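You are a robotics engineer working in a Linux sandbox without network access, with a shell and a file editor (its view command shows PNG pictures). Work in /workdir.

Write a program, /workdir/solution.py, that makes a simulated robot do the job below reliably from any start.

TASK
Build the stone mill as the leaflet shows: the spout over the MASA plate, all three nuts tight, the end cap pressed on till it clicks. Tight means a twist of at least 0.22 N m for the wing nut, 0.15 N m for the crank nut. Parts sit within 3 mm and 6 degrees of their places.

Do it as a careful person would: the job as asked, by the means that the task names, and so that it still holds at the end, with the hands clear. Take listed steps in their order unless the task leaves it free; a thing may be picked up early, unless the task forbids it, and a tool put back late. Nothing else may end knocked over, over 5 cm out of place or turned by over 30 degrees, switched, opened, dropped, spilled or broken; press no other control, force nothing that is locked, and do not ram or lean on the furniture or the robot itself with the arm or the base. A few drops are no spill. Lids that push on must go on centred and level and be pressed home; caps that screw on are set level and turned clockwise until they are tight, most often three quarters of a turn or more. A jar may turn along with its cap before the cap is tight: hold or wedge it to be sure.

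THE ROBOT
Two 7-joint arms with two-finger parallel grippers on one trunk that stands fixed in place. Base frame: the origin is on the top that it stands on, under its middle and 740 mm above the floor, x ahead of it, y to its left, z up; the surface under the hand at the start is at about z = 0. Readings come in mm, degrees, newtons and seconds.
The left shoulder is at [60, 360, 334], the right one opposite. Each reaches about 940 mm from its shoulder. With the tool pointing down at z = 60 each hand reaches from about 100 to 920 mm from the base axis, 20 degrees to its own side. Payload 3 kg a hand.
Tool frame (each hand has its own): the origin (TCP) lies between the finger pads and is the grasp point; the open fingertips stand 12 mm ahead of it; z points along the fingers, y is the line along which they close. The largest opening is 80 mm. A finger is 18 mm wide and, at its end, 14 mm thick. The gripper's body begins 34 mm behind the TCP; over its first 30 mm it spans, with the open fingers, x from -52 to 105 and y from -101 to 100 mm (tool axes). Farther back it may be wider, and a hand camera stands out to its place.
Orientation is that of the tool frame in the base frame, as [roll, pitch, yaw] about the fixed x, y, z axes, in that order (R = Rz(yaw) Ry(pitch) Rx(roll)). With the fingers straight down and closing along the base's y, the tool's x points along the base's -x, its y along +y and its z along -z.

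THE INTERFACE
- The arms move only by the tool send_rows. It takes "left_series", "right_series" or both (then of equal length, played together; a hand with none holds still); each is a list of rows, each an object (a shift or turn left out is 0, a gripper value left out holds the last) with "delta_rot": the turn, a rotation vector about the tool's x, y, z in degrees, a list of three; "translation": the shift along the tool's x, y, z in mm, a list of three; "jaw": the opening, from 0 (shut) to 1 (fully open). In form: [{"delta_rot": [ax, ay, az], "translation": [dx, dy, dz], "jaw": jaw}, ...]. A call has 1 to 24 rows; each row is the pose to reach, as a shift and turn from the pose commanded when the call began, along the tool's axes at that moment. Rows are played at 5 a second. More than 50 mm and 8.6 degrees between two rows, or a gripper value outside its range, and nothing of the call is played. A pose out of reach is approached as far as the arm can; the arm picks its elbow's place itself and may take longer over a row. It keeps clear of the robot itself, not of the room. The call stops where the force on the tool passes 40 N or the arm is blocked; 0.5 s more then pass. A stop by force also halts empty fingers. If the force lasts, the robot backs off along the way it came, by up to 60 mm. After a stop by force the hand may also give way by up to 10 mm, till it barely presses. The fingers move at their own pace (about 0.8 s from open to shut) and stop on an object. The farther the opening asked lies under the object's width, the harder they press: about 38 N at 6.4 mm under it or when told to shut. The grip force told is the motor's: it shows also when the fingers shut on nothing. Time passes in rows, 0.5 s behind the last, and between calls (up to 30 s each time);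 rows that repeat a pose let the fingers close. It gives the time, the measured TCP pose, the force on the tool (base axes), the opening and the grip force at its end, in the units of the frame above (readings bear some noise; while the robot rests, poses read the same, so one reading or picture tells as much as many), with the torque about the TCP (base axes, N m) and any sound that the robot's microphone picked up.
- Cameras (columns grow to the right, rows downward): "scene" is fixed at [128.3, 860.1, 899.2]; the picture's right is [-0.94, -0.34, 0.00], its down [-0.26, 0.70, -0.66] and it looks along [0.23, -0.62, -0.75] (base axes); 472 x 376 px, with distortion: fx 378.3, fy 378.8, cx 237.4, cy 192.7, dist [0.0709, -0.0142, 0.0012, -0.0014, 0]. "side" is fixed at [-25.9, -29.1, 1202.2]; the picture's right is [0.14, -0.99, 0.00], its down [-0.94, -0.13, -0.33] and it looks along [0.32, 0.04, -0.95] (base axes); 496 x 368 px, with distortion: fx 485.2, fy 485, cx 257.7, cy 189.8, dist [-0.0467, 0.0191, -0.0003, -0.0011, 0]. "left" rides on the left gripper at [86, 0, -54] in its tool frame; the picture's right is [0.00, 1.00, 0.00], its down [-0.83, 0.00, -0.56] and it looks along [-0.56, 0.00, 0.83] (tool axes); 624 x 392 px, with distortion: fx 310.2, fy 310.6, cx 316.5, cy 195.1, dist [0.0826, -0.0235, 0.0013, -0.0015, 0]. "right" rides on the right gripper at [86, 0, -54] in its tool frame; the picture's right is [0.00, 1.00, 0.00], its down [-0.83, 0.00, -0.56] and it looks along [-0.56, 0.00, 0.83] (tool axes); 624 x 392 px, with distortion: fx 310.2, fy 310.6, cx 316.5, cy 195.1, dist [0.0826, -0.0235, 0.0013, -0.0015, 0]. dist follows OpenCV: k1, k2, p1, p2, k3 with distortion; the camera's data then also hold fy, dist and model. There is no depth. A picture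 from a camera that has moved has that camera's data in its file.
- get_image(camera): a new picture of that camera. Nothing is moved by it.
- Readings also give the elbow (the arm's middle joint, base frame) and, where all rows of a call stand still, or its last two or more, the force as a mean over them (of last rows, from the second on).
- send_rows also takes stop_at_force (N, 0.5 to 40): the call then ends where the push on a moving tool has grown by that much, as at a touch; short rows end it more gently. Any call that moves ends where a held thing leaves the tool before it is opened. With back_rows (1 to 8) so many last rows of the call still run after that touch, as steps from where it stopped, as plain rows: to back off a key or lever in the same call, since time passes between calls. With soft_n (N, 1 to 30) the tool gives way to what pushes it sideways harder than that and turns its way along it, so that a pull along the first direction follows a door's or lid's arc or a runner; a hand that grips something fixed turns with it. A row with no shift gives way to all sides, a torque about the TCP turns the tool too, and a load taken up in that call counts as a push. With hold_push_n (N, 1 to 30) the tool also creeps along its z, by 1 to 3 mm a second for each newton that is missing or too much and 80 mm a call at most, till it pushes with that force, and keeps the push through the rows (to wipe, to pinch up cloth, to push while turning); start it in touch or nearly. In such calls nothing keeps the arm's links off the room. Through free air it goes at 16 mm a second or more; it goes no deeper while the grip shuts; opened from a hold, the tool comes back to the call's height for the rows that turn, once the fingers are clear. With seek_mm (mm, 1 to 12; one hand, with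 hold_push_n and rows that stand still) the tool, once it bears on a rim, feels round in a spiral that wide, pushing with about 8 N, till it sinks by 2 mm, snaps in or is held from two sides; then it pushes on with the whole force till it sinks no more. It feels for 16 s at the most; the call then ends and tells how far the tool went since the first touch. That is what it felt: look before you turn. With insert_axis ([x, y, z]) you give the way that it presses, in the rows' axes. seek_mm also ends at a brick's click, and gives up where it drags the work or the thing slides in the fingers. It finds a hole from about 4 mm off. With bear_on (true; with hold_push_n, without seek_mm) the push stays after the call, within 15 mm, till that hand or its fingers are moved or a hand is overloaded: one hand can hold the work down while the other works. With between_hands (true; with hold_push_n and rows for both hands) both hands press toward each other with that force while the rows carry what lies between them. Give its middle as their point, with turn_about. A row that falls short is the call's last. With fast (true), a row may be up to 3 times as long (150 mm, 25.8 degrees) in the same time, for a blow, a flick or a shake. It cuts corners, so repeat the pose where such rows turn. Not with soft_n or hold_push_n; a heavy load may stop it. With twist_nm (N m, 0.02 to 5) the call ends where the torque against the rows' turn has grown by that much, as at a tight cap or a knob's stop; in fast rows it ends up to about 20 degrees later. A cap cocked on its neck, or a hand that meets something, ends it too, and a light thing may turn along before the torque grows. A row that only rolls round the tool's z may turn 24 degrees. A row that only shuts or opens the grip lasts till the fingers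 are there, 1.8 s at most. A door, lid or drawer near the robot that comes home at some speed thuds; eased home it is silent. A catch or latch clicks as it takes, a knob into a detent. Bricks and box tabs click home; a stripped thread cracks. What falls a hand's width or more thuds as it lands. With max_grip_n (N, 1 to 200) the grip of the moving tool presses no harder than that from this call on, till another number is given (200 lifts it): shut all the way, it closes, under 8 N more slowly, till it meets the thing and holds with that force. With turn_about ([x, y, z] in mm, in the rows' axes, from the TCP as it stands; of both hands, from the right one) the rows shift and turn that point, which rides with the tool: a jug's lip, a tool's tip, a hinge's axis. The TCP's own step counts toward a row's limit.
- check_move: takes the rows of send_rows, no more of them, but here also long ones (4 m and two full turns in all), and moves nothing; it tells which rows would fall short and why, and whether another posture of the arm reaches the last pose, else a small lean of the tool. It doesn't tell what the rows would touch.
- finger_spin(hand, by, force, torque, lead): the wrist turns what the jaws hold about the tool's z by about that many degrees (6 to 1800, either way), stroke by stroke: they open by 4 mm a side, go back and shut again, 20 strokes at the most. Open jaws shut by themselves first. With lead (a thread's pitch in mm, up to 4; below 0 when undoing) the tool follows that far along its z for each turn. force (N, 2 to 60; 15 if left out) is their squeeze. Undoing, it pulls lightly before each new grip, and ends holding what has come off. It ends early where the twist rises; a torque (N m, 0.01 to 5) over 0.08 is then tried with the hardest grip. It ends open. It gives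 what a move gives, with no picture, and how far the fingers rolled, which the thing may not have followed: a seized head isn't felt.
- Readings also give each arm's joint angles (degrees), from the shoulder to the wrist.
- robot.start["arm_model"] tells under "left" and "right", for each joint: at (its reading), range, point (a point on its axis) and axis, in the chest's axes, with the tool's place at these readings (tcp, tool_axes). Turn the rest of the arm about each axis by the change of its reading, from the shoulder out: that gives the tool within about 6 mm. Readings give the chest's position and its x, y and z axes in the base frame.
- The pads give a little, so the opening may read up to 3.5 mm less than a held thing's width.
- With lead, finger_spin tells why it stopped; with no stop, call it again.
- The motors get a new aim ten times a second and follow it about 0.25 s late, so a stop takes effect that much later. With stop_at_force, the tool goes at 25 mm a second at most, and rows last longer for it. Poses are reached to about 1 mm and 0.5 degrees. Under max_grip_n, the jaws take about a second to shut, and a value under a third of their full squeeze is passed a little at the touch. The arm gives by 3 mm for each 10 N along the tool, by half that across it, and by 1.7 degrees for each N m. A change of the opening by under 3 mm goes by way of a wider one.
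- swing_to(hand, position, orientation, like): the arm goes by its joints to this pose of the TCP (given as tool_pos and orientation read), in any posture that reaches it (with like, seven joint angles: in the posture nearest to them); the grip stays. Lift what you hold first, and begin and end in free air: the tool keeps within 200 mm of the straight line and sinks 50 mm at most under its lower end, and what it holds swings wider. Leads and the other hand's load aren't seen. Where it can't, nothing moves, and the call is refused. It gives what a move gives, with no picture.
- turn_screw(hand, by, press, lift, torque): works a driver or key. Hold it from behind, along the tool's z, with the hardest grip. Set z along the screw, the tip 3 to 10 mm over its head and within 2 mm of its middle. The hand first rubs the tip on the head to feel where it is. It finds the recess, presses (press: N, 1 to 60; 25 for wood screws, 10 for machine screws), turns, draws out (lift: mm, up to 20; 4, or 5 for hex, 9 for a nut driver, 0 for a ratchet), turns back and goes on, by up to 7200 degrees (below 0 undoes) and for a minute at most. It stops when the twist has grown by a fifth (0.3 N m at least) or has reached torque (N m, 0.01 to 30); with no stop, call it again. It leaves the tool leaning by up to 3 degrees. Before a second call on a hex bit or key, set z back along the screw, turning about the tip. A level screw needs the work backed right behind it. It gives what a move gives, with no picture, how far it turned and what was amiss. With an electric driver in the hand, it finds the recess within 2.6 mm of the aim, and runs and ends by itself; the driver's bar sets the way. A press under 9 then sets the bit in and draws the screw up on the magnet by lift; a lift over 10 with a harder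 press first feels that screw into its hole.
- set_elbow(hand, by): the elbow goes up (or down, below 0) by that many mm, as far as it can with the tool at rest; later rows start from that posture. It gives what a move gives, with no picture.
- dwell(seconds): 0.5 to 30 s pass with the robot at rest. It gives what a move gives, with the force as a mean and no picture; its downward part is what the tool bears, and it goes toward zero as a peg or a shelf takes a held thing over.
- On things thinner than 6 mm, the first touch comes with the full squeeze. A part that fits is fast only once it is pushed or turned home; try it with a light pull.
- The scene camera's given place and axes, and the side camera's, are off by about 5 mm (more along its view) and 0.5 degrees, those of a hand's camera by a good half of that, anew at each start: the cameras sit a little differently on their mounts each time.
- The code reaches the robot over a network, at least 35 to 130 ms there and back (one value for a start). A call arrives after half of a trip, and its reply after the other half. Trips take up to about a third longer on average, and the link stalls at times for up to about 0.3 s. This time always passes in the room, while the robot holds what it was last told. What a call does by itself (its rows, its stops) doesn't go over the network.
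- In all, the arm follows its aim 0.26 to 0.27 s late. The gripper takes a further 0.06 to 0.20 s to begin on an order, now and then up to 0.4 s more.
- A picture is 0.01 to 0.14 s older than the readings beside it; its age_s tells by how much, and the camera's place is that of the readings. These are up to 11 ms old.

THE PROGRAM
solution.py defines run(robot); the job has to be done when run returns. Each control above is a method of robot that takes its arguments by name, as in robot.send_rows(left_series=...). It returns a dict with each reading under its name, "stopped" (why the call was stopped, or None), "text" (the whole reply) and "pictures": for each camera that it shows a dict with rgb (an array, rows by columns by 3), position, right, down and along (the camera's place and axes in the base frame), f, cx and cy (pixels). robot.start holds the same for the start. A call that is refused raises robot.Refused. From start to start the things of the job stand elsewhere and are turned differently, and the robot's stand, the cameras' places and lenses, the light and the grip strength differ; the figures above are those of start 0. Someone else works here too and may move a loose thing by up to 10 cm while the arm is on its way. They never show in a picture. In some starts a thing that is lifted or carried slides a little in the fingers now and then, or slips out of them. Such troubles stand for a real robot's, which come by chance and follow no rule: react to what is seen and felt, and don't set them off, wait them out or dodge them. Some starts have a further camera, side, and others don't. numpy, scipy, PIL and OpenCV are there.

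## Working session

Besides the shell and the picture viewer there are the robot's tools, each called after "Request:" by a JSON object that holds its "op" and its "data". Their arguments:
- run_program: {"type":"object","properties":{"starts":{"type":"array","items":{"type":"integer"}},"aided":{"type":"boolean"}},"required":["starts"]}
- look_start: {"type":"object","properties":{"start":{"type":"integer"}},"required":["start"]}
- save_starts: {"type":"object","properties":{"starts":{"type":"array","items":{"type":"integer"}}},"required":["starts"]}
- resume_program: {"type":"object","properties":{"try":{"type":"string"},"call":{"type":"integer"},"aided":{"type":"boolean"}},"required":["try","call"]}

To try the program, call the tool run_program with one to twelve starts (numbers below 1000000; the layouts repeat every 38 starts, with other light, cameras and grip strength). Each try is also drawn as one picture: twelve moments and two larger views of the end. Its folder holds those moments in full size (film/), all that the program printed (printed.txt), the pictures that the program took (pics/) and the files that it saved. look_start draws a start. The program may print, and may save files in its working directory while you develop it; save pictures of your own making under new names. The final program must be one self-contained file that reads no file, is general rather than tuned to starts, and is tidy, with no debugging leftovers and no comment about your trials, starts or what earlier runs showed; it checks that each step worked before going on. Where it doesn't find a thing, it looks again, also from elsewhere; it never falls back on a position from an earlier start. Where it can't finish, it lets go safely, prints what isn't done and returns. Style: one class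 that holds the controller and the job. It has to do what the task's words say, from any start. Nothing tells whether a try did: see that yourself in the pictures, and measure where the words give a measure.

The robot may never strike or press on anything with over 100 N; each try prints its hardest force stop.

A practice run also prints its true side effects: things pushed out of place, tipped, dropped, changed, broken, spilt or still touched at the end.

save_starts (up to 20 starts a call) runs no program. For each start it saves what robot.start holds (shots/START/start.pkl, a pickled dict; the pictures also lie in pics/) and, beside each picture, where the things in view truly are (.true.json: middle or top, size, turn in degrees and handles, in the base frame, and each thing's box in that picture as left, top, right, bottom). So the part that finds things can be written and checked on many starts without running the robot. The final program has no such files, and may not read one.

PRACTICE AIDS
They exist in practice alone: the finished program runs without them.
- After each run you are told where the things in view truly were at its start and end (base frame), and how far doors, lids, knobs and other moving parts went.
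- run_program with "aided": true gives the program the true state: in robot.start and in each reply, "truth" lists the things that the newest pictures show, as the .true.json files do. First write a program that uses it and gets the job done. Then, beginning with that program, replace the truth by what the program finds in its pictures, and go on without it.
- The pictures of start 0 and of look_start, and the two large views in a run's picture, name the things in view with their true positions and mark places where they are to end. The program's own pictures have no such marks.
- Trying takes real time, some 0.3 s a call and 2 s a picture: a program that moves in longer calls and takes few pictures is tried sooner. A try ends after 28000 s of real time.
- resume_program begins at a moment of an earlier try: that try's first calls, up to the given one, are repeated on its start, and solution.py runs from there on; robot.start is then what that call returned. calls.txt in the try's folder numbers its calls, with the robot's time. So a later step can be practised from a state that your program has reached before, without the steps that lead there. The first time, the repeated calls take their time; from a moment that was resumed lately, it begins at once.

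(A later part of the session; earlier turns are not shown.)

View /workdir/v/a.png

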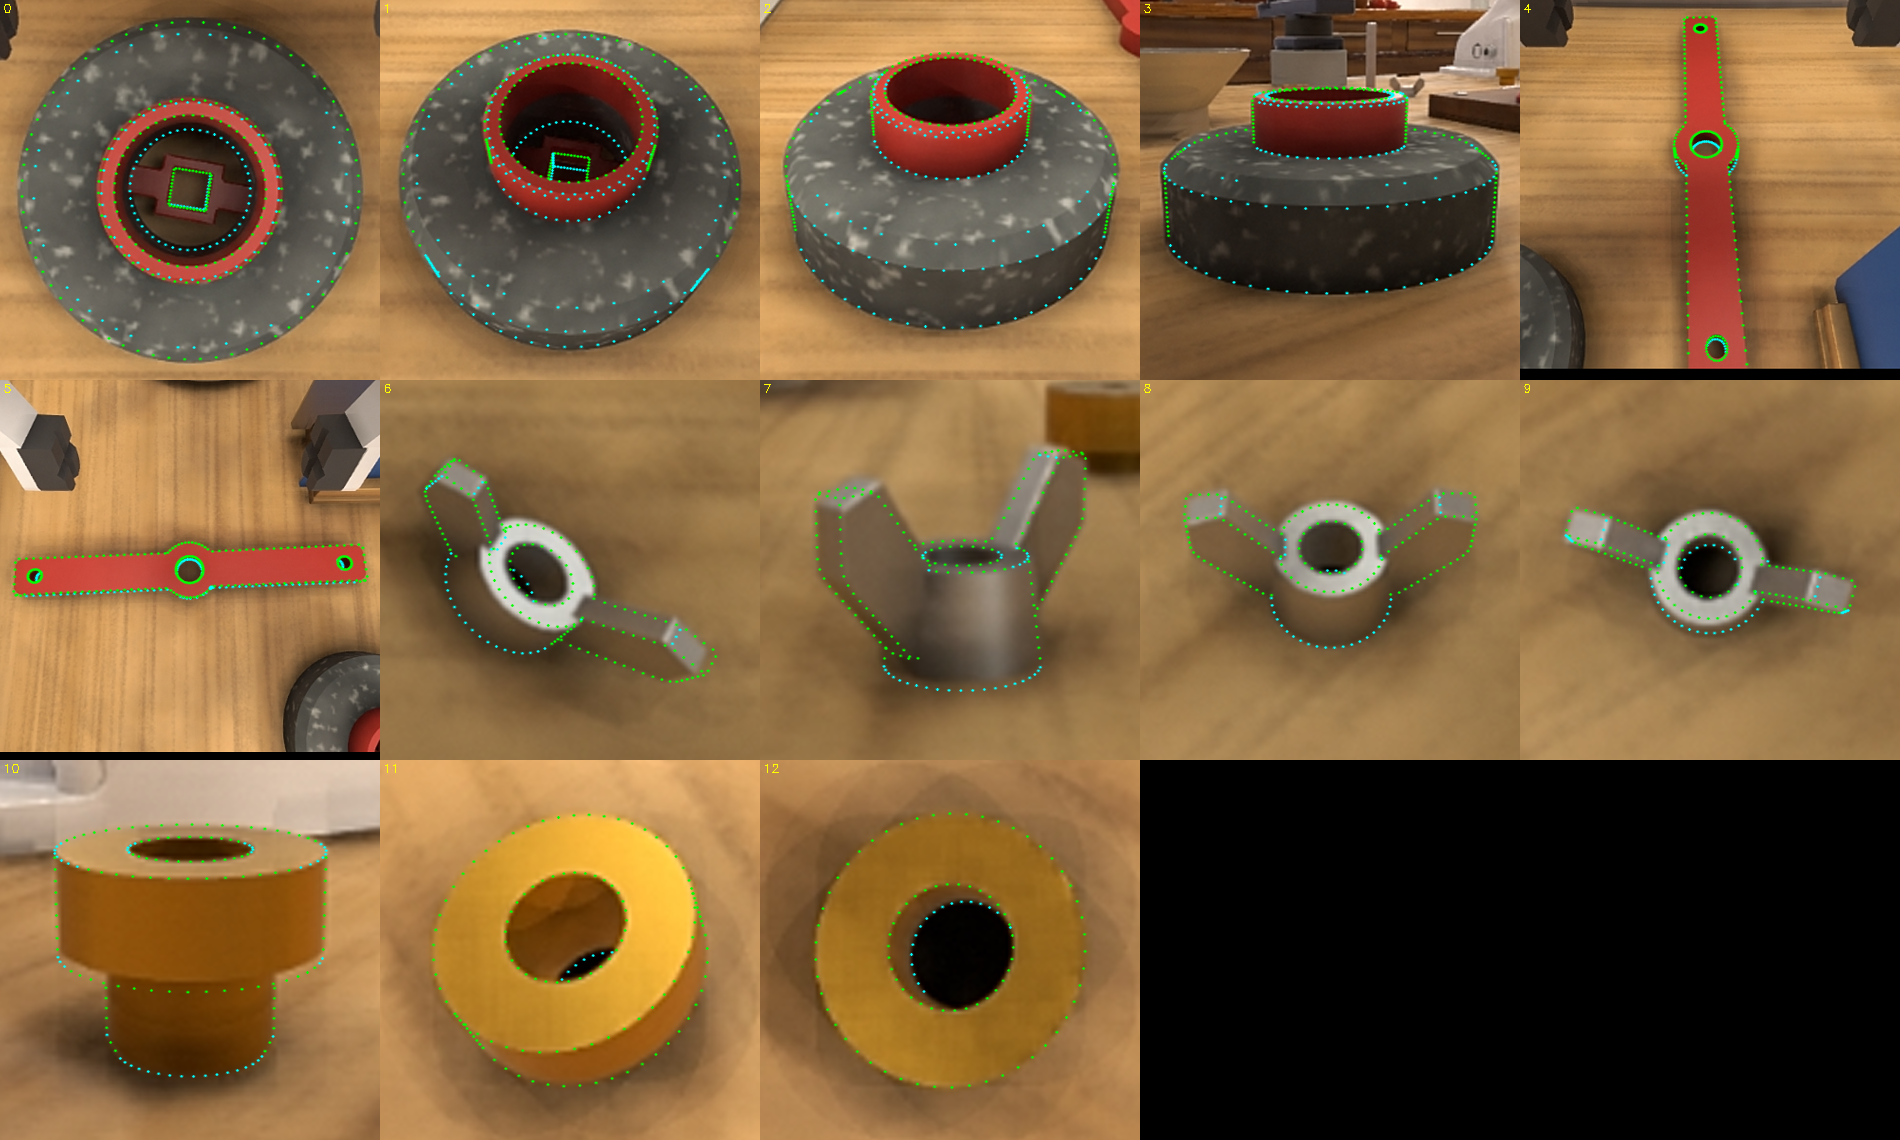

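```bash
cd /workdir; ls; ls src dev runs; wc -l src/*.py dev/*.py; cat src/a_geom.py src/b_parts.py
```

```text
dev
pics
runs
shots
solution.py
src
start0
v
dev:
__pycache__
_h.py
ba.py
build.py
cam.py
dv.py
ex.py
h1.py
hook_base.py
lay.py
map.py
meas.py
mill.py
mk.sh
mont.py
pk.py
rings.py
t1.py
t2.py
t3.py
t4.py
t5.py
t6.py

runs:
003_start0
004_start0
005_start0
006_start0

src:
a_geom.py
b_parts.py
c_arm.py
d_vision.py
m_motion.py
   144 src/a_geom.py
    45 src/b_parts.py
   148 src/c_arm.py
   245 src/d_vision.py
   246 src/m_motion.py
    60 dev/_h.py
    39 dev/ba.py
     6 dev/build.py
    33 dev/cam.py
    54 dev/dv.py
    36 dev/ex.py
    39 dev/h1.py
    21 dev/hook_base.py
    16 dev/lay.py
    30 dev/map.py
    15 dev/meas.py
   828 dev/mill.py
    14 dev/mont.py
    10 dev/pk.py
    42 dev/rings.py
    19 dev/t1.py
    11 dev/t2.py
    24 dev/t3.py
    17 dev/t4.py
    21 dev/t5.py
    17 dev/t6.py
  2180 total
"""Builds the stone mill of the leaflet with two arms and their hand cameras.

Lengths are in mm, angles in degrees, poses are 4x4 matrices in the base frame.
A part's own frame has z along its hole and its origin in its underside.
"""
from itertools import product
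from types import SimpleNamespace as Record

import cv2
import numpy as np
from scipy import ndimage
from scipy.optimize import least_squares
from scipy.spatial.transform import Rotation

inv, norm = np.linalg.inv, np.linalg.norm


# ---------------------------------------------------------------- poses

def shift(x=0.0, y=0.0, z=0.0):
    pose = np.eye(4)
    pose[:3, 3] = x, y, z
    return pose


def turn(x=0.0, y=0.0, z=0.0):
    """The pose turned by a rotation vector."""
    pose = np.eye(4)
    pose[:3, :3] = Rotation.from_rotvec([x, y, z], degrees=True).as_matrix()
    return pose


def twist(six):
    return shift(*six[:3]) @ turn(*six[3:6])


def untwist(pose):
    return np.r_[pose[:3, 3], Rotation.from_matrix(pose[:3, :3]).as_rotvec(degrees=True)]


def apply(pose, points):
    return np.asarray(points, float) @ pose[:3, :3].T + pose[:3, 3]


def unit(vectors):
    return vectors / np.maximum(norm(vectors, axis=-1, keepdims=True), 1e-9)


def yaw_of(pose):
    return np.degrees(np.arctan2(pose[1, 0], pose[0, 0]))


def tilt_of(pose):
    return np.degrees(np.arccos(np.clip(pose[2, 2], -1, 1)))


def wrap(angle, period=360.0):
    return (angle + period / 2) % period - period / 2


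def raised(pose, height):
    return shift(z=height) @ pose


def between(start, end, share):
    return start @ twist(share * untwist(inv(start) @ end))


DOWN = turn(y=180)
MOUNT = shift(86, 0, -54) @ turn(z=90) @ turn(x=-34.23)


# ---------------------------------------------------------------- solids

def loft(sections, y=0.0, hole=False):
    """A solid through sections (z, x of the middle, half length, half width, radius)."""
    return Record(sections=np.array(sections, float), y=y, hole=hole)


def lathe(profile, x=0.0, y=0.0, hole=False):
    """A round solid through (z, radius) pairs."""
    return loft([(z, x, 0, 0, r) for z, r in profile], y, hole)


def square(profile, hole=False):
    """A square solid through (z, half side) pairs."""
    return loft([(z, 0, h, h, 0) for z, h in profile], 0.0, hole)


def block(xs, ys, zs, hole=False):
    section = (np.mean(xs), np.ptp(xs) / 2, np.ptp(ys) / 2, 0)
    return loft([(z, *section) for z in zs], np.mean(ys), hole)


def solid(*lofts):
    corners = []
    for piece in lofts:
        z, x, hx, hy, r = piece.sections.T
        if not piece.hole:
            corners += [(min(x - hx - r), piece.y - max(hy + r), z[0]),
                        (max(x + hx + r), piece.y + max(hy + r), z[-1])]
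    low, high = np.min(corners, 0), np.max(corners, 0)
    return Record(lofts=lofts, low=low, high=high, middle=(low + high) / 2, edges=None)


def loft_distance(piece, points):
    zs, xs, hxs, hys, rs = piece.sections.T
    z = points[..., 2]
    a = np.abs(points[..., 0] - np.interp(z, zs, xs)) - np.interp(z, zs, hxs)
    b = np.abs(points[..., 1] - piece.y) - np.interp(z, zs, hys)
    side = (np.hypot(np.maximum(a, 0), np.maximum(b, 0)) + np.minimum(np.maximum(a, b), 0)
            - np.interp(z, zs, rs))
    slopes = (np.abs(np.diff(hxs + rs)) + np.abs(np.diff(xs))) / np.diff(zs)
    if slopes.any():
        segment = np.clip(np.searchsorted(zs, z) - 1, 0, len(slopes) - 1)
        side = side / np.hypot(1, np.minimum(slopes, 1.5))[segment]
    ends = np.maximum(zs[0] - z, z - zs[-1])
    return np.hypot(np.maximum(side, 0), np.maximum(ends, 0)) + np.minimum(np.maximum(side, ends), 0)


def distance(shape, points):
    """Signed distance of points, given in the shape's frame, from its surface."""
    result = np.min([loft_distance(p, points) for p in shape.lofts if not p.hole], 0)
    for piece in shape.lofts:
        if piece.hole:
            result = np.maximum(result, -loft_distance(piece, points))
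    return result


def body_distance(bodies, points, reach):
    """Distance of points from the nearest (shape, pose); exact only up to reach."""
    result = np.full(points.shape[:-1], 1e3)
    for shape, pose in bodies:
        local = (points - pose[:3, 3]) @ pose[:3, :3]
        near = np.maximum(shape.low - local, local - shape.high).max(-1) < reach
        if near.any():
            result[near] = np.minimum(result[near], distance(shape, local[near]))
    return result


def row_of_balls(start, end, radius, spacing=None):
    start, end = np.array(start, float), np.array(end, float)
    count = int(np.ceil(norm(end - start) / (spacing or radius))) + 1
    return np.c_[np.linspace(start, end, count), np.full(count, radius)]


# ---------------------------------------------------------------- the parts

def bore(profile, make=lathe, through=True):
    """A hole that opens upward and, if through, downward too."""
    (low, first), (high, last) = profile[0], profile[-1]
    return make([(low - 20, first)] * through + list(profile) + [(high + 20, last)], hole=True)


def post(y):
    return [lathe([(18, 16), (20, 16), (24, 9)], y=y), lathe([(18, 8.7), (133, 8.7), (137, 10.7), (141, 10.7)], y=y),
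            lathe([(141, 3.8), (165, 3.8)], y=y)]


def wing(side):
    return loft([(3, side * 7.5, 1.5, 1.8, 0), (12, side * 11.5, 5.5, 1.8, 0), (14, side * 13, 5, 1.8, 0),
                 (21, side * 15.8, 2.2, 1.8, 0)])


POST_Y = 112
BASE = solid(block((-85, 85), (-135, 135), (0, 18)), square([(18, 16), (31, 16)]), square([(31, 14.8), (34, 14.8)]),
             *post(POST_Y), *post(-POST_Y), bore([(4, 6.8), (34, 6.8)], through=False),
             *[lathe([(18, 5.5), (19, 5.3)], x, y) for x, y in product((-68, 68), (-118, 118))])
TROUGH = solid(lathe([(0, 79), (24, 79)]), block((-108, -70), (-21, 21), (0, 24)),
               bore([(3, 76), (24, 76)], through=False), block((-130, -60), (-18, 18), (3, 24, 44), hole=True),
               bore([(0, 17), (3, 17)], square))
BED = solid(lathe([(0, 54.5), (30, 54.5)]), bore([(0, 17), (30, 17)], square))
SPINDLE = solid(lathe([(0, 4.5), (2.5, 6), (49, 6)]), square([(49, 6), (122, 6), (124, 5)]), lathe([(124, 6), (162, 6)]),
                square([(162, 4.2), (178, 4.2)]), lathe([(178, 3), (190, 3)]))
RUNNER = solid(lathe([(0, 54), (22, 54), (26, 49), (28, 26)]), lathe([(28, 25.5), (43, 25.5), (44, 24.5)]),
               bore([(10, 21), (44, 21)], through=False), bore([(0, 6.6), (10, 6.6)], square))
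WORM = solid(lathe([(0, 11.5), (50, 11.5)]), bore([(0, 6.6), (50, 6.6)], square))
HOPPER = solid(lathe([(0, 29.5), (17, 29.5), (52, 58), (54, 58)]), bore([(0, 26.5), (17, 26.5), (51, 53.5), (54, 53.5)]))
BRIDGE = solid(block((-126, 126), (-13, 13), (0, 12)), lathe([(0, 20.5), (12, 20.5)]), bore([(0, 10), (12, 10)]),
               *[lathe([(z, 4.8) for z in (-20, 0, 12, 32)], x, hole=True) for x in (-POST_Y, POST_Y)])
BUSH = solid(lathe([(0, 8), (2, 9), (11, 9)]), lathe([(11, 14), (22, 14)]), bore([(0, 6.5), (22, 6.5)]))
WING_NUT = solid(lathe([(0, 8.5), (12, 7)]), wing(1), wing(-1), bore([(0, 4.2), (12, 4.2)]))
CRANK_ARM = 75
CRANK = solid(lathe([(0, 11.5), (18, 11.5)]), block((-CRANK_ARM, 0), (-8, 8), (0, 9)),
              lathe([(0, 11), (9, 11)], -CRANK_ARM), lathe([(9, 4), (74, 4)], -CRANK_ARM),
              bore([(0, 4.7), (18, 4.7)], square))
CRANK_NUT = solid(lathe([(0, 8.5), (5, 8.5)]), lathe([(5, 12.7), (16, 12.7)]), bore([(0, 3.2), (16, 3.2)]))
GRIP = solid(lathe([(0, 10.5), (8, 11.7), (28, 13.2), (47, 11.8), (55, 10.5)]), bore([(0, 4.8), (55, 4.8)]))
CAP = solid(lathe([(0, 9.4), (13.5, 9.4), (16.3, 5)]))
```

```bash
cd /workdir; cat src/c_arm.py src/d_vision.py
```

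```text
# ---------------------------------------------------------------- the arms

def hand_balls():
    """Balls (x, y, z, radius) in the tool frame that fill the gripper without its fingers."""
    rows = [row_of_balls((x, -92, -39), (x, 92, -39), 5, 7) for x in (-14, 0, 14)]
    rows += [row_of_balls((0, -81, -56), (0, 81, -56), 21, 14),
             row_of_balls((0, -77, -78), (0, 77, -78), 25, 20),
             row_of_balls((0, -75, -104), (0, 75, -104), 28, 30),
             row_of_balls((0, 0, -95), (0, 0, -95), 33),
             row_of_balls((0, -76, -130), (0, 76, -130), 24, 40),
             row_of_balls((0, 0, -135), (0, 0, -245), 49, 22),
             row_of_balls((30, 0, -94), (76, 0, -75), 5, 6),
             row_of_balls((87, 0, -66), (87, 0, -66), 16)]
    rows += [row_of_balls((x, -10, z), (x, 10, z), 4, 7)
             for x, z in ((72, -66), (83, -60), (93, -53), (101, -67), (-47, -46), (-47, -58),
                          (-47, -68), (-47, -77), (-36, -46))]
    return np.vstack(rows)


HAND_BALLS = hand_balls()


def finger_balls(opening):
    """Balls in the tool frame that fill both fingers at this opening."""
    tip = [(x, y, z, 3) for x, y, z in product((-6, 0, 6), (3, 11), (9, 3, -3))]
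    shank = [(x, y, z, 5.5) for x in (-4.5, 4.5) for y, z in ((13, -10), (17, -17), (20, -24), (20, -31))]
    balls = np.array(tip + shank, float) + (0, opening / 2, 0, 0)
    return np.vstack([balls, balls * (1, -1, 1, 1)])


def make_arm(model, chest):
    """The arm's chain and balls round its links, from the robot's own description."""
    points = apply(chest, model["point"])
    axes = unit(np.array(model["axis"]) @ chest[:3, :3].T)
    tool = np.eye(4)
    tool[:3, :3] = Rotation.from_matrix(np.array(model["tool_axes"]).T).as_matrix()
    tool[:3, 3] = model["tcp"]
    shoulder, upper, elbow, wrist = points[0], points[2], points[3], points[4]
    fore = axes[4] * np.sign(axes[4] @ (wrist - elbow))
    strap = -np.sign(shoulder[1]) * axes[5]
    links = [(1, row_of_balls(shoulder - 65 * axes[1], shoulder + 65 * axes[1], 66)),
             (1, row_of_balls(between_points(shoulder, upper, 0.3), upper, 64)),
             (3, row_of_balls(elbow - 55 * axes[3], elbow + 55 * axes[3], 62)),
             (3, row_of_balls(wrist - 350 * fore, wrist - 200 * fore, 60, 50)),
             (4, row_of_balls(wrist - 160 * fore + 55 * strap, wrist - 50 * fore + 88 * strap, 44, 37)),
             (4, row_of_balls(wrist, wrist + 80 * strap, 56, 40))]
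    return Record(at=np.array(model["at"]), limits=np.array(model["range"]).T, points=points, axes=axes,
                  cross=np.cross(np.eye(3), axes[:, None]), tool=chest @ tool, shoulder=shoulder,
                  side=np.sign(shoulder[1]), balls=np.vstack([b for _, b in links]),
                  ball_link=np.concatenate([[k] * len(b) for k, b in links]))


def between_points(start, end, share):
    return start + share * (end - start)


def link_motions(arm, joints):
    """How far each link has moved from its described place: (n, 7, 4, 4) for joints (n, 7)."""
    angle = np.radians(joints - arm.at)[..., None, None]
    rotation = np.eye(3) + np.sin(angle) * arm.cross + (1 - np.cos(angle)) * (arm.cross @ arm.cross)
    motions = np.tile(np.eye(4), (len(joints), 7, 1, 1))
    motions[..., :3, :3] = rotation
    motions[..., :3, 3] = arm.points - (rotation @ arm.points[..., None])[..., 0]
    for k in range(1, 7):
        motions[:, k] = motions[:, k - 1] @ motions[:, k]
    return motions


def tool_poses(arm, joints):
    return link_motions(arm, np.atleast_2d(joints))[:, 6] @ arm.tool


def placed_balls(poses, balls):
    """Middles (n, m, 3) of balls that ride with each of the poses."""
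    return balls[:, :3] @ poses[:, :3, :3].transpose(0, 2, 1) + poses[:, None, :3, 3]


def link_balls(arm, joints):
    motions = link_motions(arm, joints)[:, arm.ball_link]
    return (motions[..., :3, :3] @ arm.balls[:, :3, None])[..., 0] + motions[..., :3, 3]


def joint_room(arm, joints):
    return np.minimum(joints - arm.limits[0], arm.limits[1] - joints)


def solve_joints(arm, goals, seeds, rounds=25, comfort=0.0):
    """Joints near the seeds that reach the goal poses, and whether they do."""
    joints = np.array(seeds, float)
    for step in range(rounds + 1):
        motions = link_motions(arm, joints)
        tool = motions[:, 6] @ arm.tool
        twists = Rotation.from_matrix(goals[:, :3, :3] @ tool[:, :3, :3].transpose(0, 2, 1)).as_rotvec()
        error = np.c_[(goals[:, :3, 3] - tool[:, :3, 3]) / 300, twists]
        if step == rounds:
            return joints, norm(error, axis=1) < 0.003
        axes = (motions[..., :3, :3] @ arm.axes[..., None])[..., 0]
        points = (motions[..., :3, :3] @ arm.points[..., None])[..., 0] + motions[..., :3, 3]
        rates = np.concatenate([np.cross(axes, tool[:, None, :3, 3] - points) / 300, axes], 2)
        jacobian = rates.transpose(0, 2, 1)
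        push = np.radians(np.maximum(25 + arm.limits[0] - joints, 0) - np.maximum(25 + joints - arm.limits[1], 0))
        push *= comfort * (step < rounds - 4)
        error -= (jacobian @ push[..., None])[..., 0]
        damping = (1e-4 + 0.03 * (error ** 2).sum(1))[:, None, None] * np.eye(6)
        change = (rates @ np.linalg.solve(jacobian @ rates + damping, error[..., None]))[..., 0] + push
        change *= np.minimum(1, 0.5 / np.maximum(np.abs(change).max(1, keepdims=True), 1e-9))
        joints = np.clip(joints + np.degrees(change), arm.limits[0] + 2, arm.limits[1] - 2)


def posture_seeds(arm, goals):
    """First guesses (n, k, 7) of the joints for each goal, with the elbow and the wrist in several places."""
    wrist = goals[:, :3, 3] - 207 * goals[:, :3, 2] - arm.shoulder
    bearing = -arm.side * np.degrees(np.arctan2(wrist[:, 1], wrist[:, 0]))
    lean = np.interp(norm(wrist[:, :2], axis=1), (200, 450, 750), (-10, 10, 60))
    bend = np.interp(norm(wrist, axis=1), (250, 500, 720), (165, 120, 50))
    seeds = []
    for swivel, roll in ((0, 0), (0, 70), (0, -70), (55, 0), (-55, 0), (55, 90), (-55, -90), (-90, 70), (90, -70)):
        seed = np.c_[bearing - 0.7 * swivel, lean + 0.25 * abs(swivel), 0 * lean + swivel, bend,
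                     0 * lean + roll, 0 * lean + 60, 0 * lean - 45]
        rest = inv(tool_poses(arm, seed)) @ goals
        spin = np.degrees(np.arctan2(rest[:, 1, 0] - rest[:, 0, 1], rest[:, 0, 0] + rest[:, 1, 1]))
        seed[:, 6] += spin * np.sign(arm.axes[6] @ arm.tool[:3, 2])
        seeds.append(np.clip(seed, arm.limits[0] + 10, arm.limits[1] - 10))
    return np.stack(seeds, 1)


def posture_cost(arm, joints):
    """Low for a posture with a raised elbow and room at every joint."""
    cramped = (np.maximum(22 - joint_room(arm, joints), 0) ** 2).sum(-1) / 100
    return (cramped + (joints[..., 2] / 90) ** 2 + (joints[..., 4] / 110) ** 2
            + (np.maximum(45 - joints[..., 3], 0) / 12) ** 2 + (np.minimum(joints[..., 1], 0) / 60) ** 2)


HAND_HULL = np.vstack([row_of_balls((0, -70, -70), (0, 70, -70), 42, 35), row_of_balls((0, -35, -8), (0, 35, -8), 25, 35),
                       row_of_balls((0, 0, -135), (0, 0, -245), 50, 55), row_of_balls((0, -70, -125), (0, 70, -125), 32, 140),
                       row_of_balls((87, 0, -66), (87, 0, -66), 22)])
POLE = solid(lathe([(0, 52), (85, 52)]), block((-115, 58), (-28, 28), (85, 118)),
             loft([(110, 0, 0, 0, 22), (850, -165, 0, 0, 22)]), block((-200, -70), (-70, 70), (830, 940)))
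PEDESTAL = solid(lathe([(0, 76), (60, 70), (140, 58), (280, 58)]),
                 loft([(0, -70, 55, 65, 30), (90, -45, 35, 35, 30), (140, -10, 20, 20, 30)]))


def ball_gaps(middles, radii, other_middles, other_radii):
    """The least gap between two sets of balls, for each of n placings."""
    apart = norm(middles[:, :, None] - other_middles[:, None], axis=-1)
    return (apart - radii[:, None] - other_radii).min((1, 2))


# ---------------------------------------------------------------- pictures and edges

FINGER = solid(loft([(-36, 20, 9, 12, 0), (-24, 18, 9, 11.5, 0), (-6, 7.5, 8.5, 10, 0), (12, 7, 8, 9.5, 0)]))
OPPONENT = np.array([[0.3, 0.5, 0.2], [0.9, -0.9, 0.0], [0.4, 0.4, -0.8]], np.float32)


def make_view(picture, opening):
    """A picture with its lens, and the camera's pose as it is told."""
    told = shift(*picture["position"])
    told[:3, :3] = Rotation.from_matrix(np.c_[picture["right"], picture["down"], picture["along"]]).as_matrix()
    rgb = np.ascontiguousarray(picture["rgb"][..., :3])
    return Record(rgb=rgb, told=told, camera=told, tool=told @ inv(MOUNT), opening=opening,
                  tones=cv2.GaussianBlur(rgb.astype(np.float32) @ OPPONENT.T, (0, 0), 0.6),
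                  focal=np.array([picture["f"], picture.get("fy", picture["f"])], float),
                  centre=np.array([picture["cx"], picture["cy"]], float),
                  lens=np.array(picture.get("dist", np.zeros(5)), float))


def project(view, points):
    """Pixels of points given in the camera's frame."""
    flat = np.clip(points[..., :2] / np.maximum(points[..., 2:], 1), -1.6, 1.6)
    x, y = flat[..., 0], flat[..., 1]
    k1, k2, p1, p2, k3 = view.lens
    r = np.minimum(x * x + y * y, 2)
    gain = 1 + r * (k1 + r * (k2 + r * k3))
    bent = np.stack([x * gain + 2 * p1 * x * y + p2 * (r + 2 * x * x),
                     y * gain + 2 * p2 * x * y + p1 * (r + 2 * y * y)], -1)
    return bent * view.focal + view.centre


def pixels_of(view, points):
    return project(view, apply(inv(view.camera), points))


def rays_of(view, pixels):
    matrix = np.array([[view.focal[0], 0, view.centre[0]], [0, view.focal[1], view.centre[1]], [0, 0, 1]])
    flat = cv2.undistortPoints(np.asarray(pixels, float).reshape(-1, 1, 2), matrix, view.lens)[:, 0]
    return np.c_[flat, np.ones(len(flat))] @ view.camera[:3, :3].T


def on_level(view, pixels, height):
    """Where the pixels' rays meet the level plane at this height."""
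    rays, eye = rays_of(view, pixels), view.camera[:3, 3]
    return eye + rays * ((height - eye[2]) / np.minimum(rays[:, 2:], -1e-3))


def in_picture(view, pixels, border=3):
    size = np.array(view.rgb.shape[1::-1])
    return ((pixels > border) & (pixels < size - 1 - border)).all(-1)


def sample(image, pixels):
    """The image's values at pixels (n, m, 2)."""
    maps = pixels.astype(np.float32)
    return cv2.remap(image, maps[..., 0], maps[..., 1], cv2.INTER_LINEAR, borderMode=cv2.BORDER_REPLICATE)


def finger_bodies(tool, opening):
    return [(FINGER, tool @ turn(z=angle) @ shift(opening / 2)) for angle in (90, -90)]


def outline(piece, section, spacing):
    """Points round one section of a loft, with their tangents."""
    z, x, hx, hy, r = section
    if hx == hy == 0:
        angle = np.linspace(0, 2 * np.pi, max(12, int(2 * np.pi * r / spacing)), endpoint=False) + 0.05
        c, s = np.cos(angle), np.sin(angle)
        return np.c_[x + r * c, piece.y + r * s, 0 * c + z], np.c_[-s, c, 0 * c]
    sides = [line((x - hx, piece.y + k * (hy + r), z), (x + hx, piece.y + k * (hy + r), z), spacing) for k in (-1, 1)]
    sides += [line((x + k * (hx + r), piece.y - hy, z), (x + k * (hx + r), piece.y + hy, z), spacing) for k in (-1, 1)]
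    return tuple(np.vstack(part) for part in zip(*sides))


def line(start, end, spacing):
    start, end = np.array(start, float), np.array(end, float)
    count = max(1, int(round(norm(end - start) / spacing)))
    shares = (np.arange(count)[:, None] + 0.5) / count
    return start + shares * (end - start), np.tile(unit(end - start), (count, 1))


def creases(shape):
    """The shape's sharp edges: points, tangents, the normals of both faces and the inner angle."""
    if shape.edges is None:
        pieces = []
        for piece in shape.lofts:
            spacing = np.clip(piece.sections[:, 2:].max() / 8, 1.2, 5)
            pieces += [outline(piece, section, spacing) for section in piece.sections]
            if not piece.sections[:, 4].any():
                for a, b in product((-1, 1), repeat=2):
                    corners = [(x + a * hx, piece.y + b * hy, z) for z, x, hx, hy, _ in piece.sections]
                    pieces += [line(p, q, spacing) for p, q in zip(corners, corners[1:])]
        points, tangents = (np.vstack(part) for part in zip(*pieces))
        across = unit(np.cross(tangents, (0.31, 0.57, 0.76)))
        basis = np.stack([across, np.cross(tangents, across)], 1)

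        def direction(angle):
            return np.stack([np.cos(angle), np.sin(angle)], -1) @ basis

        angles = np.arange(60) * np.pi / 30
        inside = distance(shape, points[:, None] + 0.25 * direction(angles[None])) < 0
        begins = inside & ~np.roll(inside, 1, 1)
        first, span = angles[begins.argmax(1)] - np.pi / 60, inside.mean(1) * 2 * np.pi
        normals = direction(np.c_[first - np.pi / 2, first + span + np.pi / 2])
        keep = (begins.sum(1) == 1) & (np.abs(span - np.pi) > 0.15)
        shape.edges = points[keep], tangents[keep], normals[keep], np.degrees(span[keep])
    return shape.edges


def contours(shape, eye):
    """Points, tangents and normals where the round sides turn away from the eye."""
    found = [np.zeros((3, 0, 3))]
    for piece in shape.lofts:
        if piece.hole or piece.sections[:, 2:4].any():
            continue
        for (z0, x, _, _, r0), (z1, _, _, _, r1) in zip(piece.sections, piece.sections[1:]):
            z, r = line((z0, r0, 0), (z1, r1, 0), np.clip((z1 - z0) / 14, 1.2, 4))[0].T[:2]
            slope, dx, dy = (r1 - r0) / (z1 - z0), eye[0] - x, eye[1] - piece.y
            cosine = (r0 + slope * (eye[2] - z0)) / max(np.hypot(dx, dy), 1e-6)
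            for side in (-1, 1) * bool(abs(cosine) < 1):
                angle = np.arctan2(dy, dx) + side * np.arccos(cosine)
                c, s, ones = np.cos(angle), np.sin(angle), np.ones((len(z), 1))
                found.append(np.array([np.c_[x + r * c, piece.y + r * s, z], ones * unit(np.array([slope * c, slope * s, 1])),
                                       ones * unit(np.array([c, s, -slope]))]))
    points, tangents, normals = np.concatenate(found, 1)
    keep = distance(shape, points + 0.2 * normals) > 0.05
    keep &= distance(shape, points - 0.2 * normals) < 0
    return points[keep], tangents[keep], normals[keep]


def unhidden(points, eye, bodies):
    """Which points the eye sees past the bodies."""
    rays, ranges = unit(eye - points), norm(eye - points, axis=1)
    clear = np.ones(len(points), bool)
    for shape, pose in bodies:
        origin, ray = (points - pose[:3, 3]) @ pose[:3, :3], rays @ pose[:3, :3]
        ends = (np.array([shape.low, shape.high])[:, None] - origin) / np.where(np.abs(ray) < 1e-9, 1e-9, ray)
        gone, last = np.maximum(ends.min(0).max(1), 0.6), np.minimum(ends.max(0).min(1), ranges)
        for _ in range(40):
            going = np.flatnonzero(clear & (gone < last))
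            if not len(going):
                break
            gap = distance(shape, origin[going] + gone[going, None] * ray[going])
            clear[going[gap < 0]] = False
            gone[going] += np.maximum(gap, 1.2)
    return clear


def seen_edges(view, shape, seen_as, others=()):
    """Points, tangents and weights of the edges that show of a shape at this pose in the camera's frame."""
    eye = inv(seen_as)[:3, 3]
    points, tangents, normals, inner = creases(shape)
    facing = (normals * unit(eye - points)[:, None]).sum(-1) > 0.03
    sharpness = np.clip((np.abs(inner - 180) - 25) / 65, 0, 1)
    weights = np.where(inner < 180, np.where(facing.all(1), 0.7 * sharpness, facing.any(1)),
                       0.3 * sharpness * facing.all(1))
    weights = weights * np.where(points[:, 2] < shape.low[2] + 0.1, 0.5, 1)
    more_points, more_tangents, more_normals = contours(shape, eye)
    outward = np.vstack([unit(normals.sum(1)), more_normals])
    points, tangents = np.vstack([points, more_points]), np.vstack([tangents, more_tangents])
    weights = np.r_[weights, np.ones(len(more_points))]
    weights *= np.minimum(1.3 * norm(np.cross(tangents, unit(eye - points)), axis=1), 1)
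    keep = (weights > 0.1) & in_picture(view, project(view, apply(seen_as, points)))
    back = inv(view.camera @ seen_as)
    bodies = [(shape, np.eye(4))] + [(other, back @ pose) for other, pose in others]
    keep[keep] = unhidden(points[keep] + 0.3 * outward[keep], eye, bodies)
    return points[keep], tangents[keep], weights[keep]


def edge_pixels(view, points, tangents, seen_as):
    """Pixels of edge points and the unit normals of the edges in the picture."""
    pixels = project(view, apply(seen_as, points))
    along = unit(project(view, apply(seen_as, points + 0.1 * tangents)) - pixels)
    return pixels, along[..., ::-1] * (1, -1)


def edge_profiles(view, pixels, normals, reach):
    """Offsets along the normals, and how strong an edge of that direction lies at each."""
    offsets = np.arange(-reach - 1, reach + 1.01, 0.5)
    spots = pixels[:, None] + offsets[:, None] * normals[:, None]
    before, middle, after = (sample(view.tones, spots + k * normals[:, None, ::-1] * (1, -1)) for k in (-1, 0, 1))
    tones = (before + middle + after) / 3
    level = ndimage.uniform_filter1d(tones[..., 0], 9, axis=1)[:, 1:-1] + 25
    across = norm(tones[:, 2:] - tones[:, :-2], axis=2)
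    return offsets[1:-1], np.maximum(across - 0.25 * norm(after - before, axis=2)[:, 1:-1], 0) / level


def nearest_edges(view, pixels, normals, reach):
    """For each pixel the offset of the likeliest edge within reach, and its strength from 0 to 1."""
    offsets, strength = edge_profiles(view, pixels, normals, reach)
    left, middle, right = strength[:, :-2], strength[:, 1:-1], strength[:, 2:]
    merit = middle ** 2 / (middle ** 2 + 0.04 ** 2) * (middle >= left) * (middle > right)
    best = (merit * (middle + 0.1) ** 0.3 * np.exp(-(offsets[1:-1] / (0.8 * reach)) ** 2)).argmax(1)
    a, b, c, merit = (values[np.arange(len(best)), best] for values in (left, middle, right, merit))
    return offsets[1:-1][best] + 0.25 * np.clip((c - a) / np.maximum(2 * b - a - c, 1e-6), -1, 1), merit


def fit_edges(sights, seen_as, spread, reaches=(6, 4, 2.5, 1.5)):
    """Finds the values that lay edges best onto pictures.

    sights holds (view, edge points, tangents, weights); seen_as(values) gives each sight's pose in its
    camera's frame. The values start at zero and are expected within spread. Returns them with the
    share of each sight's edges that is borne out.
    """
    spread = np.array(spread, float)
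    values = np.zeros(len(spread))
    used = [k for k, sight in enumerate(sights) if len(sight[1])]

    def match(reach):
        poses = seen_as(values)
        for k in used:
            view, points, tangents, weights = sights[k]
            pixels, normals = edge_pixels(view, points, tangents, poses[k])
            offsets, merit = nearest_edges(view, pixels, normals, reach)
            yield k, pixels + offsets[:, None] * normals, normals, weights * merit, offsets

    for reach in np.repeat(reaches, 2) if used else ():
        matches = list(match(reach))

        def misses(trial):
            poses = seen_as(trial)
            return np.concatenate([((project(sights[k][0], apply(poses[k], sights[k][1])) - found) * normals).sum(1)
                                   for k, found, normals, _, _ in matches])

        trust = np.concatenate([m[3] for m in matches])
        miss = misses(values)
        slopes = np.array([misses(values + 0.01 * step) - miss for step in np.eye(len(values))]).T / 0.01
        change = np.zeros(len(values))
        for _ in range(5):
            weight = 0.25 * trust / (1 + ((miss + slopes @ change) / (0.3 * reach)) ** 2) ** 2
            change = -np.linalg.solve(slopes.T @ (weight[:, None] * slopes) + np.diag(spread ** -2.0),
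                                      slopes.T @ (weight * miss) + values / spread ** 2)
        values = values + change
    support = np.zeros(len(sights))
    for k, _, _, trust, offsets in match(2):
        support[k] = (trust * np.exp(-(offsets / 0.9) ** 2)).sum() / (sights[k][3].sum() + 1)
    return values, support


def viewpoint(target, away, elevation=90.0, bearing=0.0):
    """The tool pose whose camera looks at the target from so far away, facing along the bearing."""
    facing = turn(z=bearing) @ turn(y=elevation - 55.77) @ DOWN @ MOUNT
    facing[:3, 3] = np.array(target) - away * facing[:3, 2]
    return facing @ inv(MOUNT)
```

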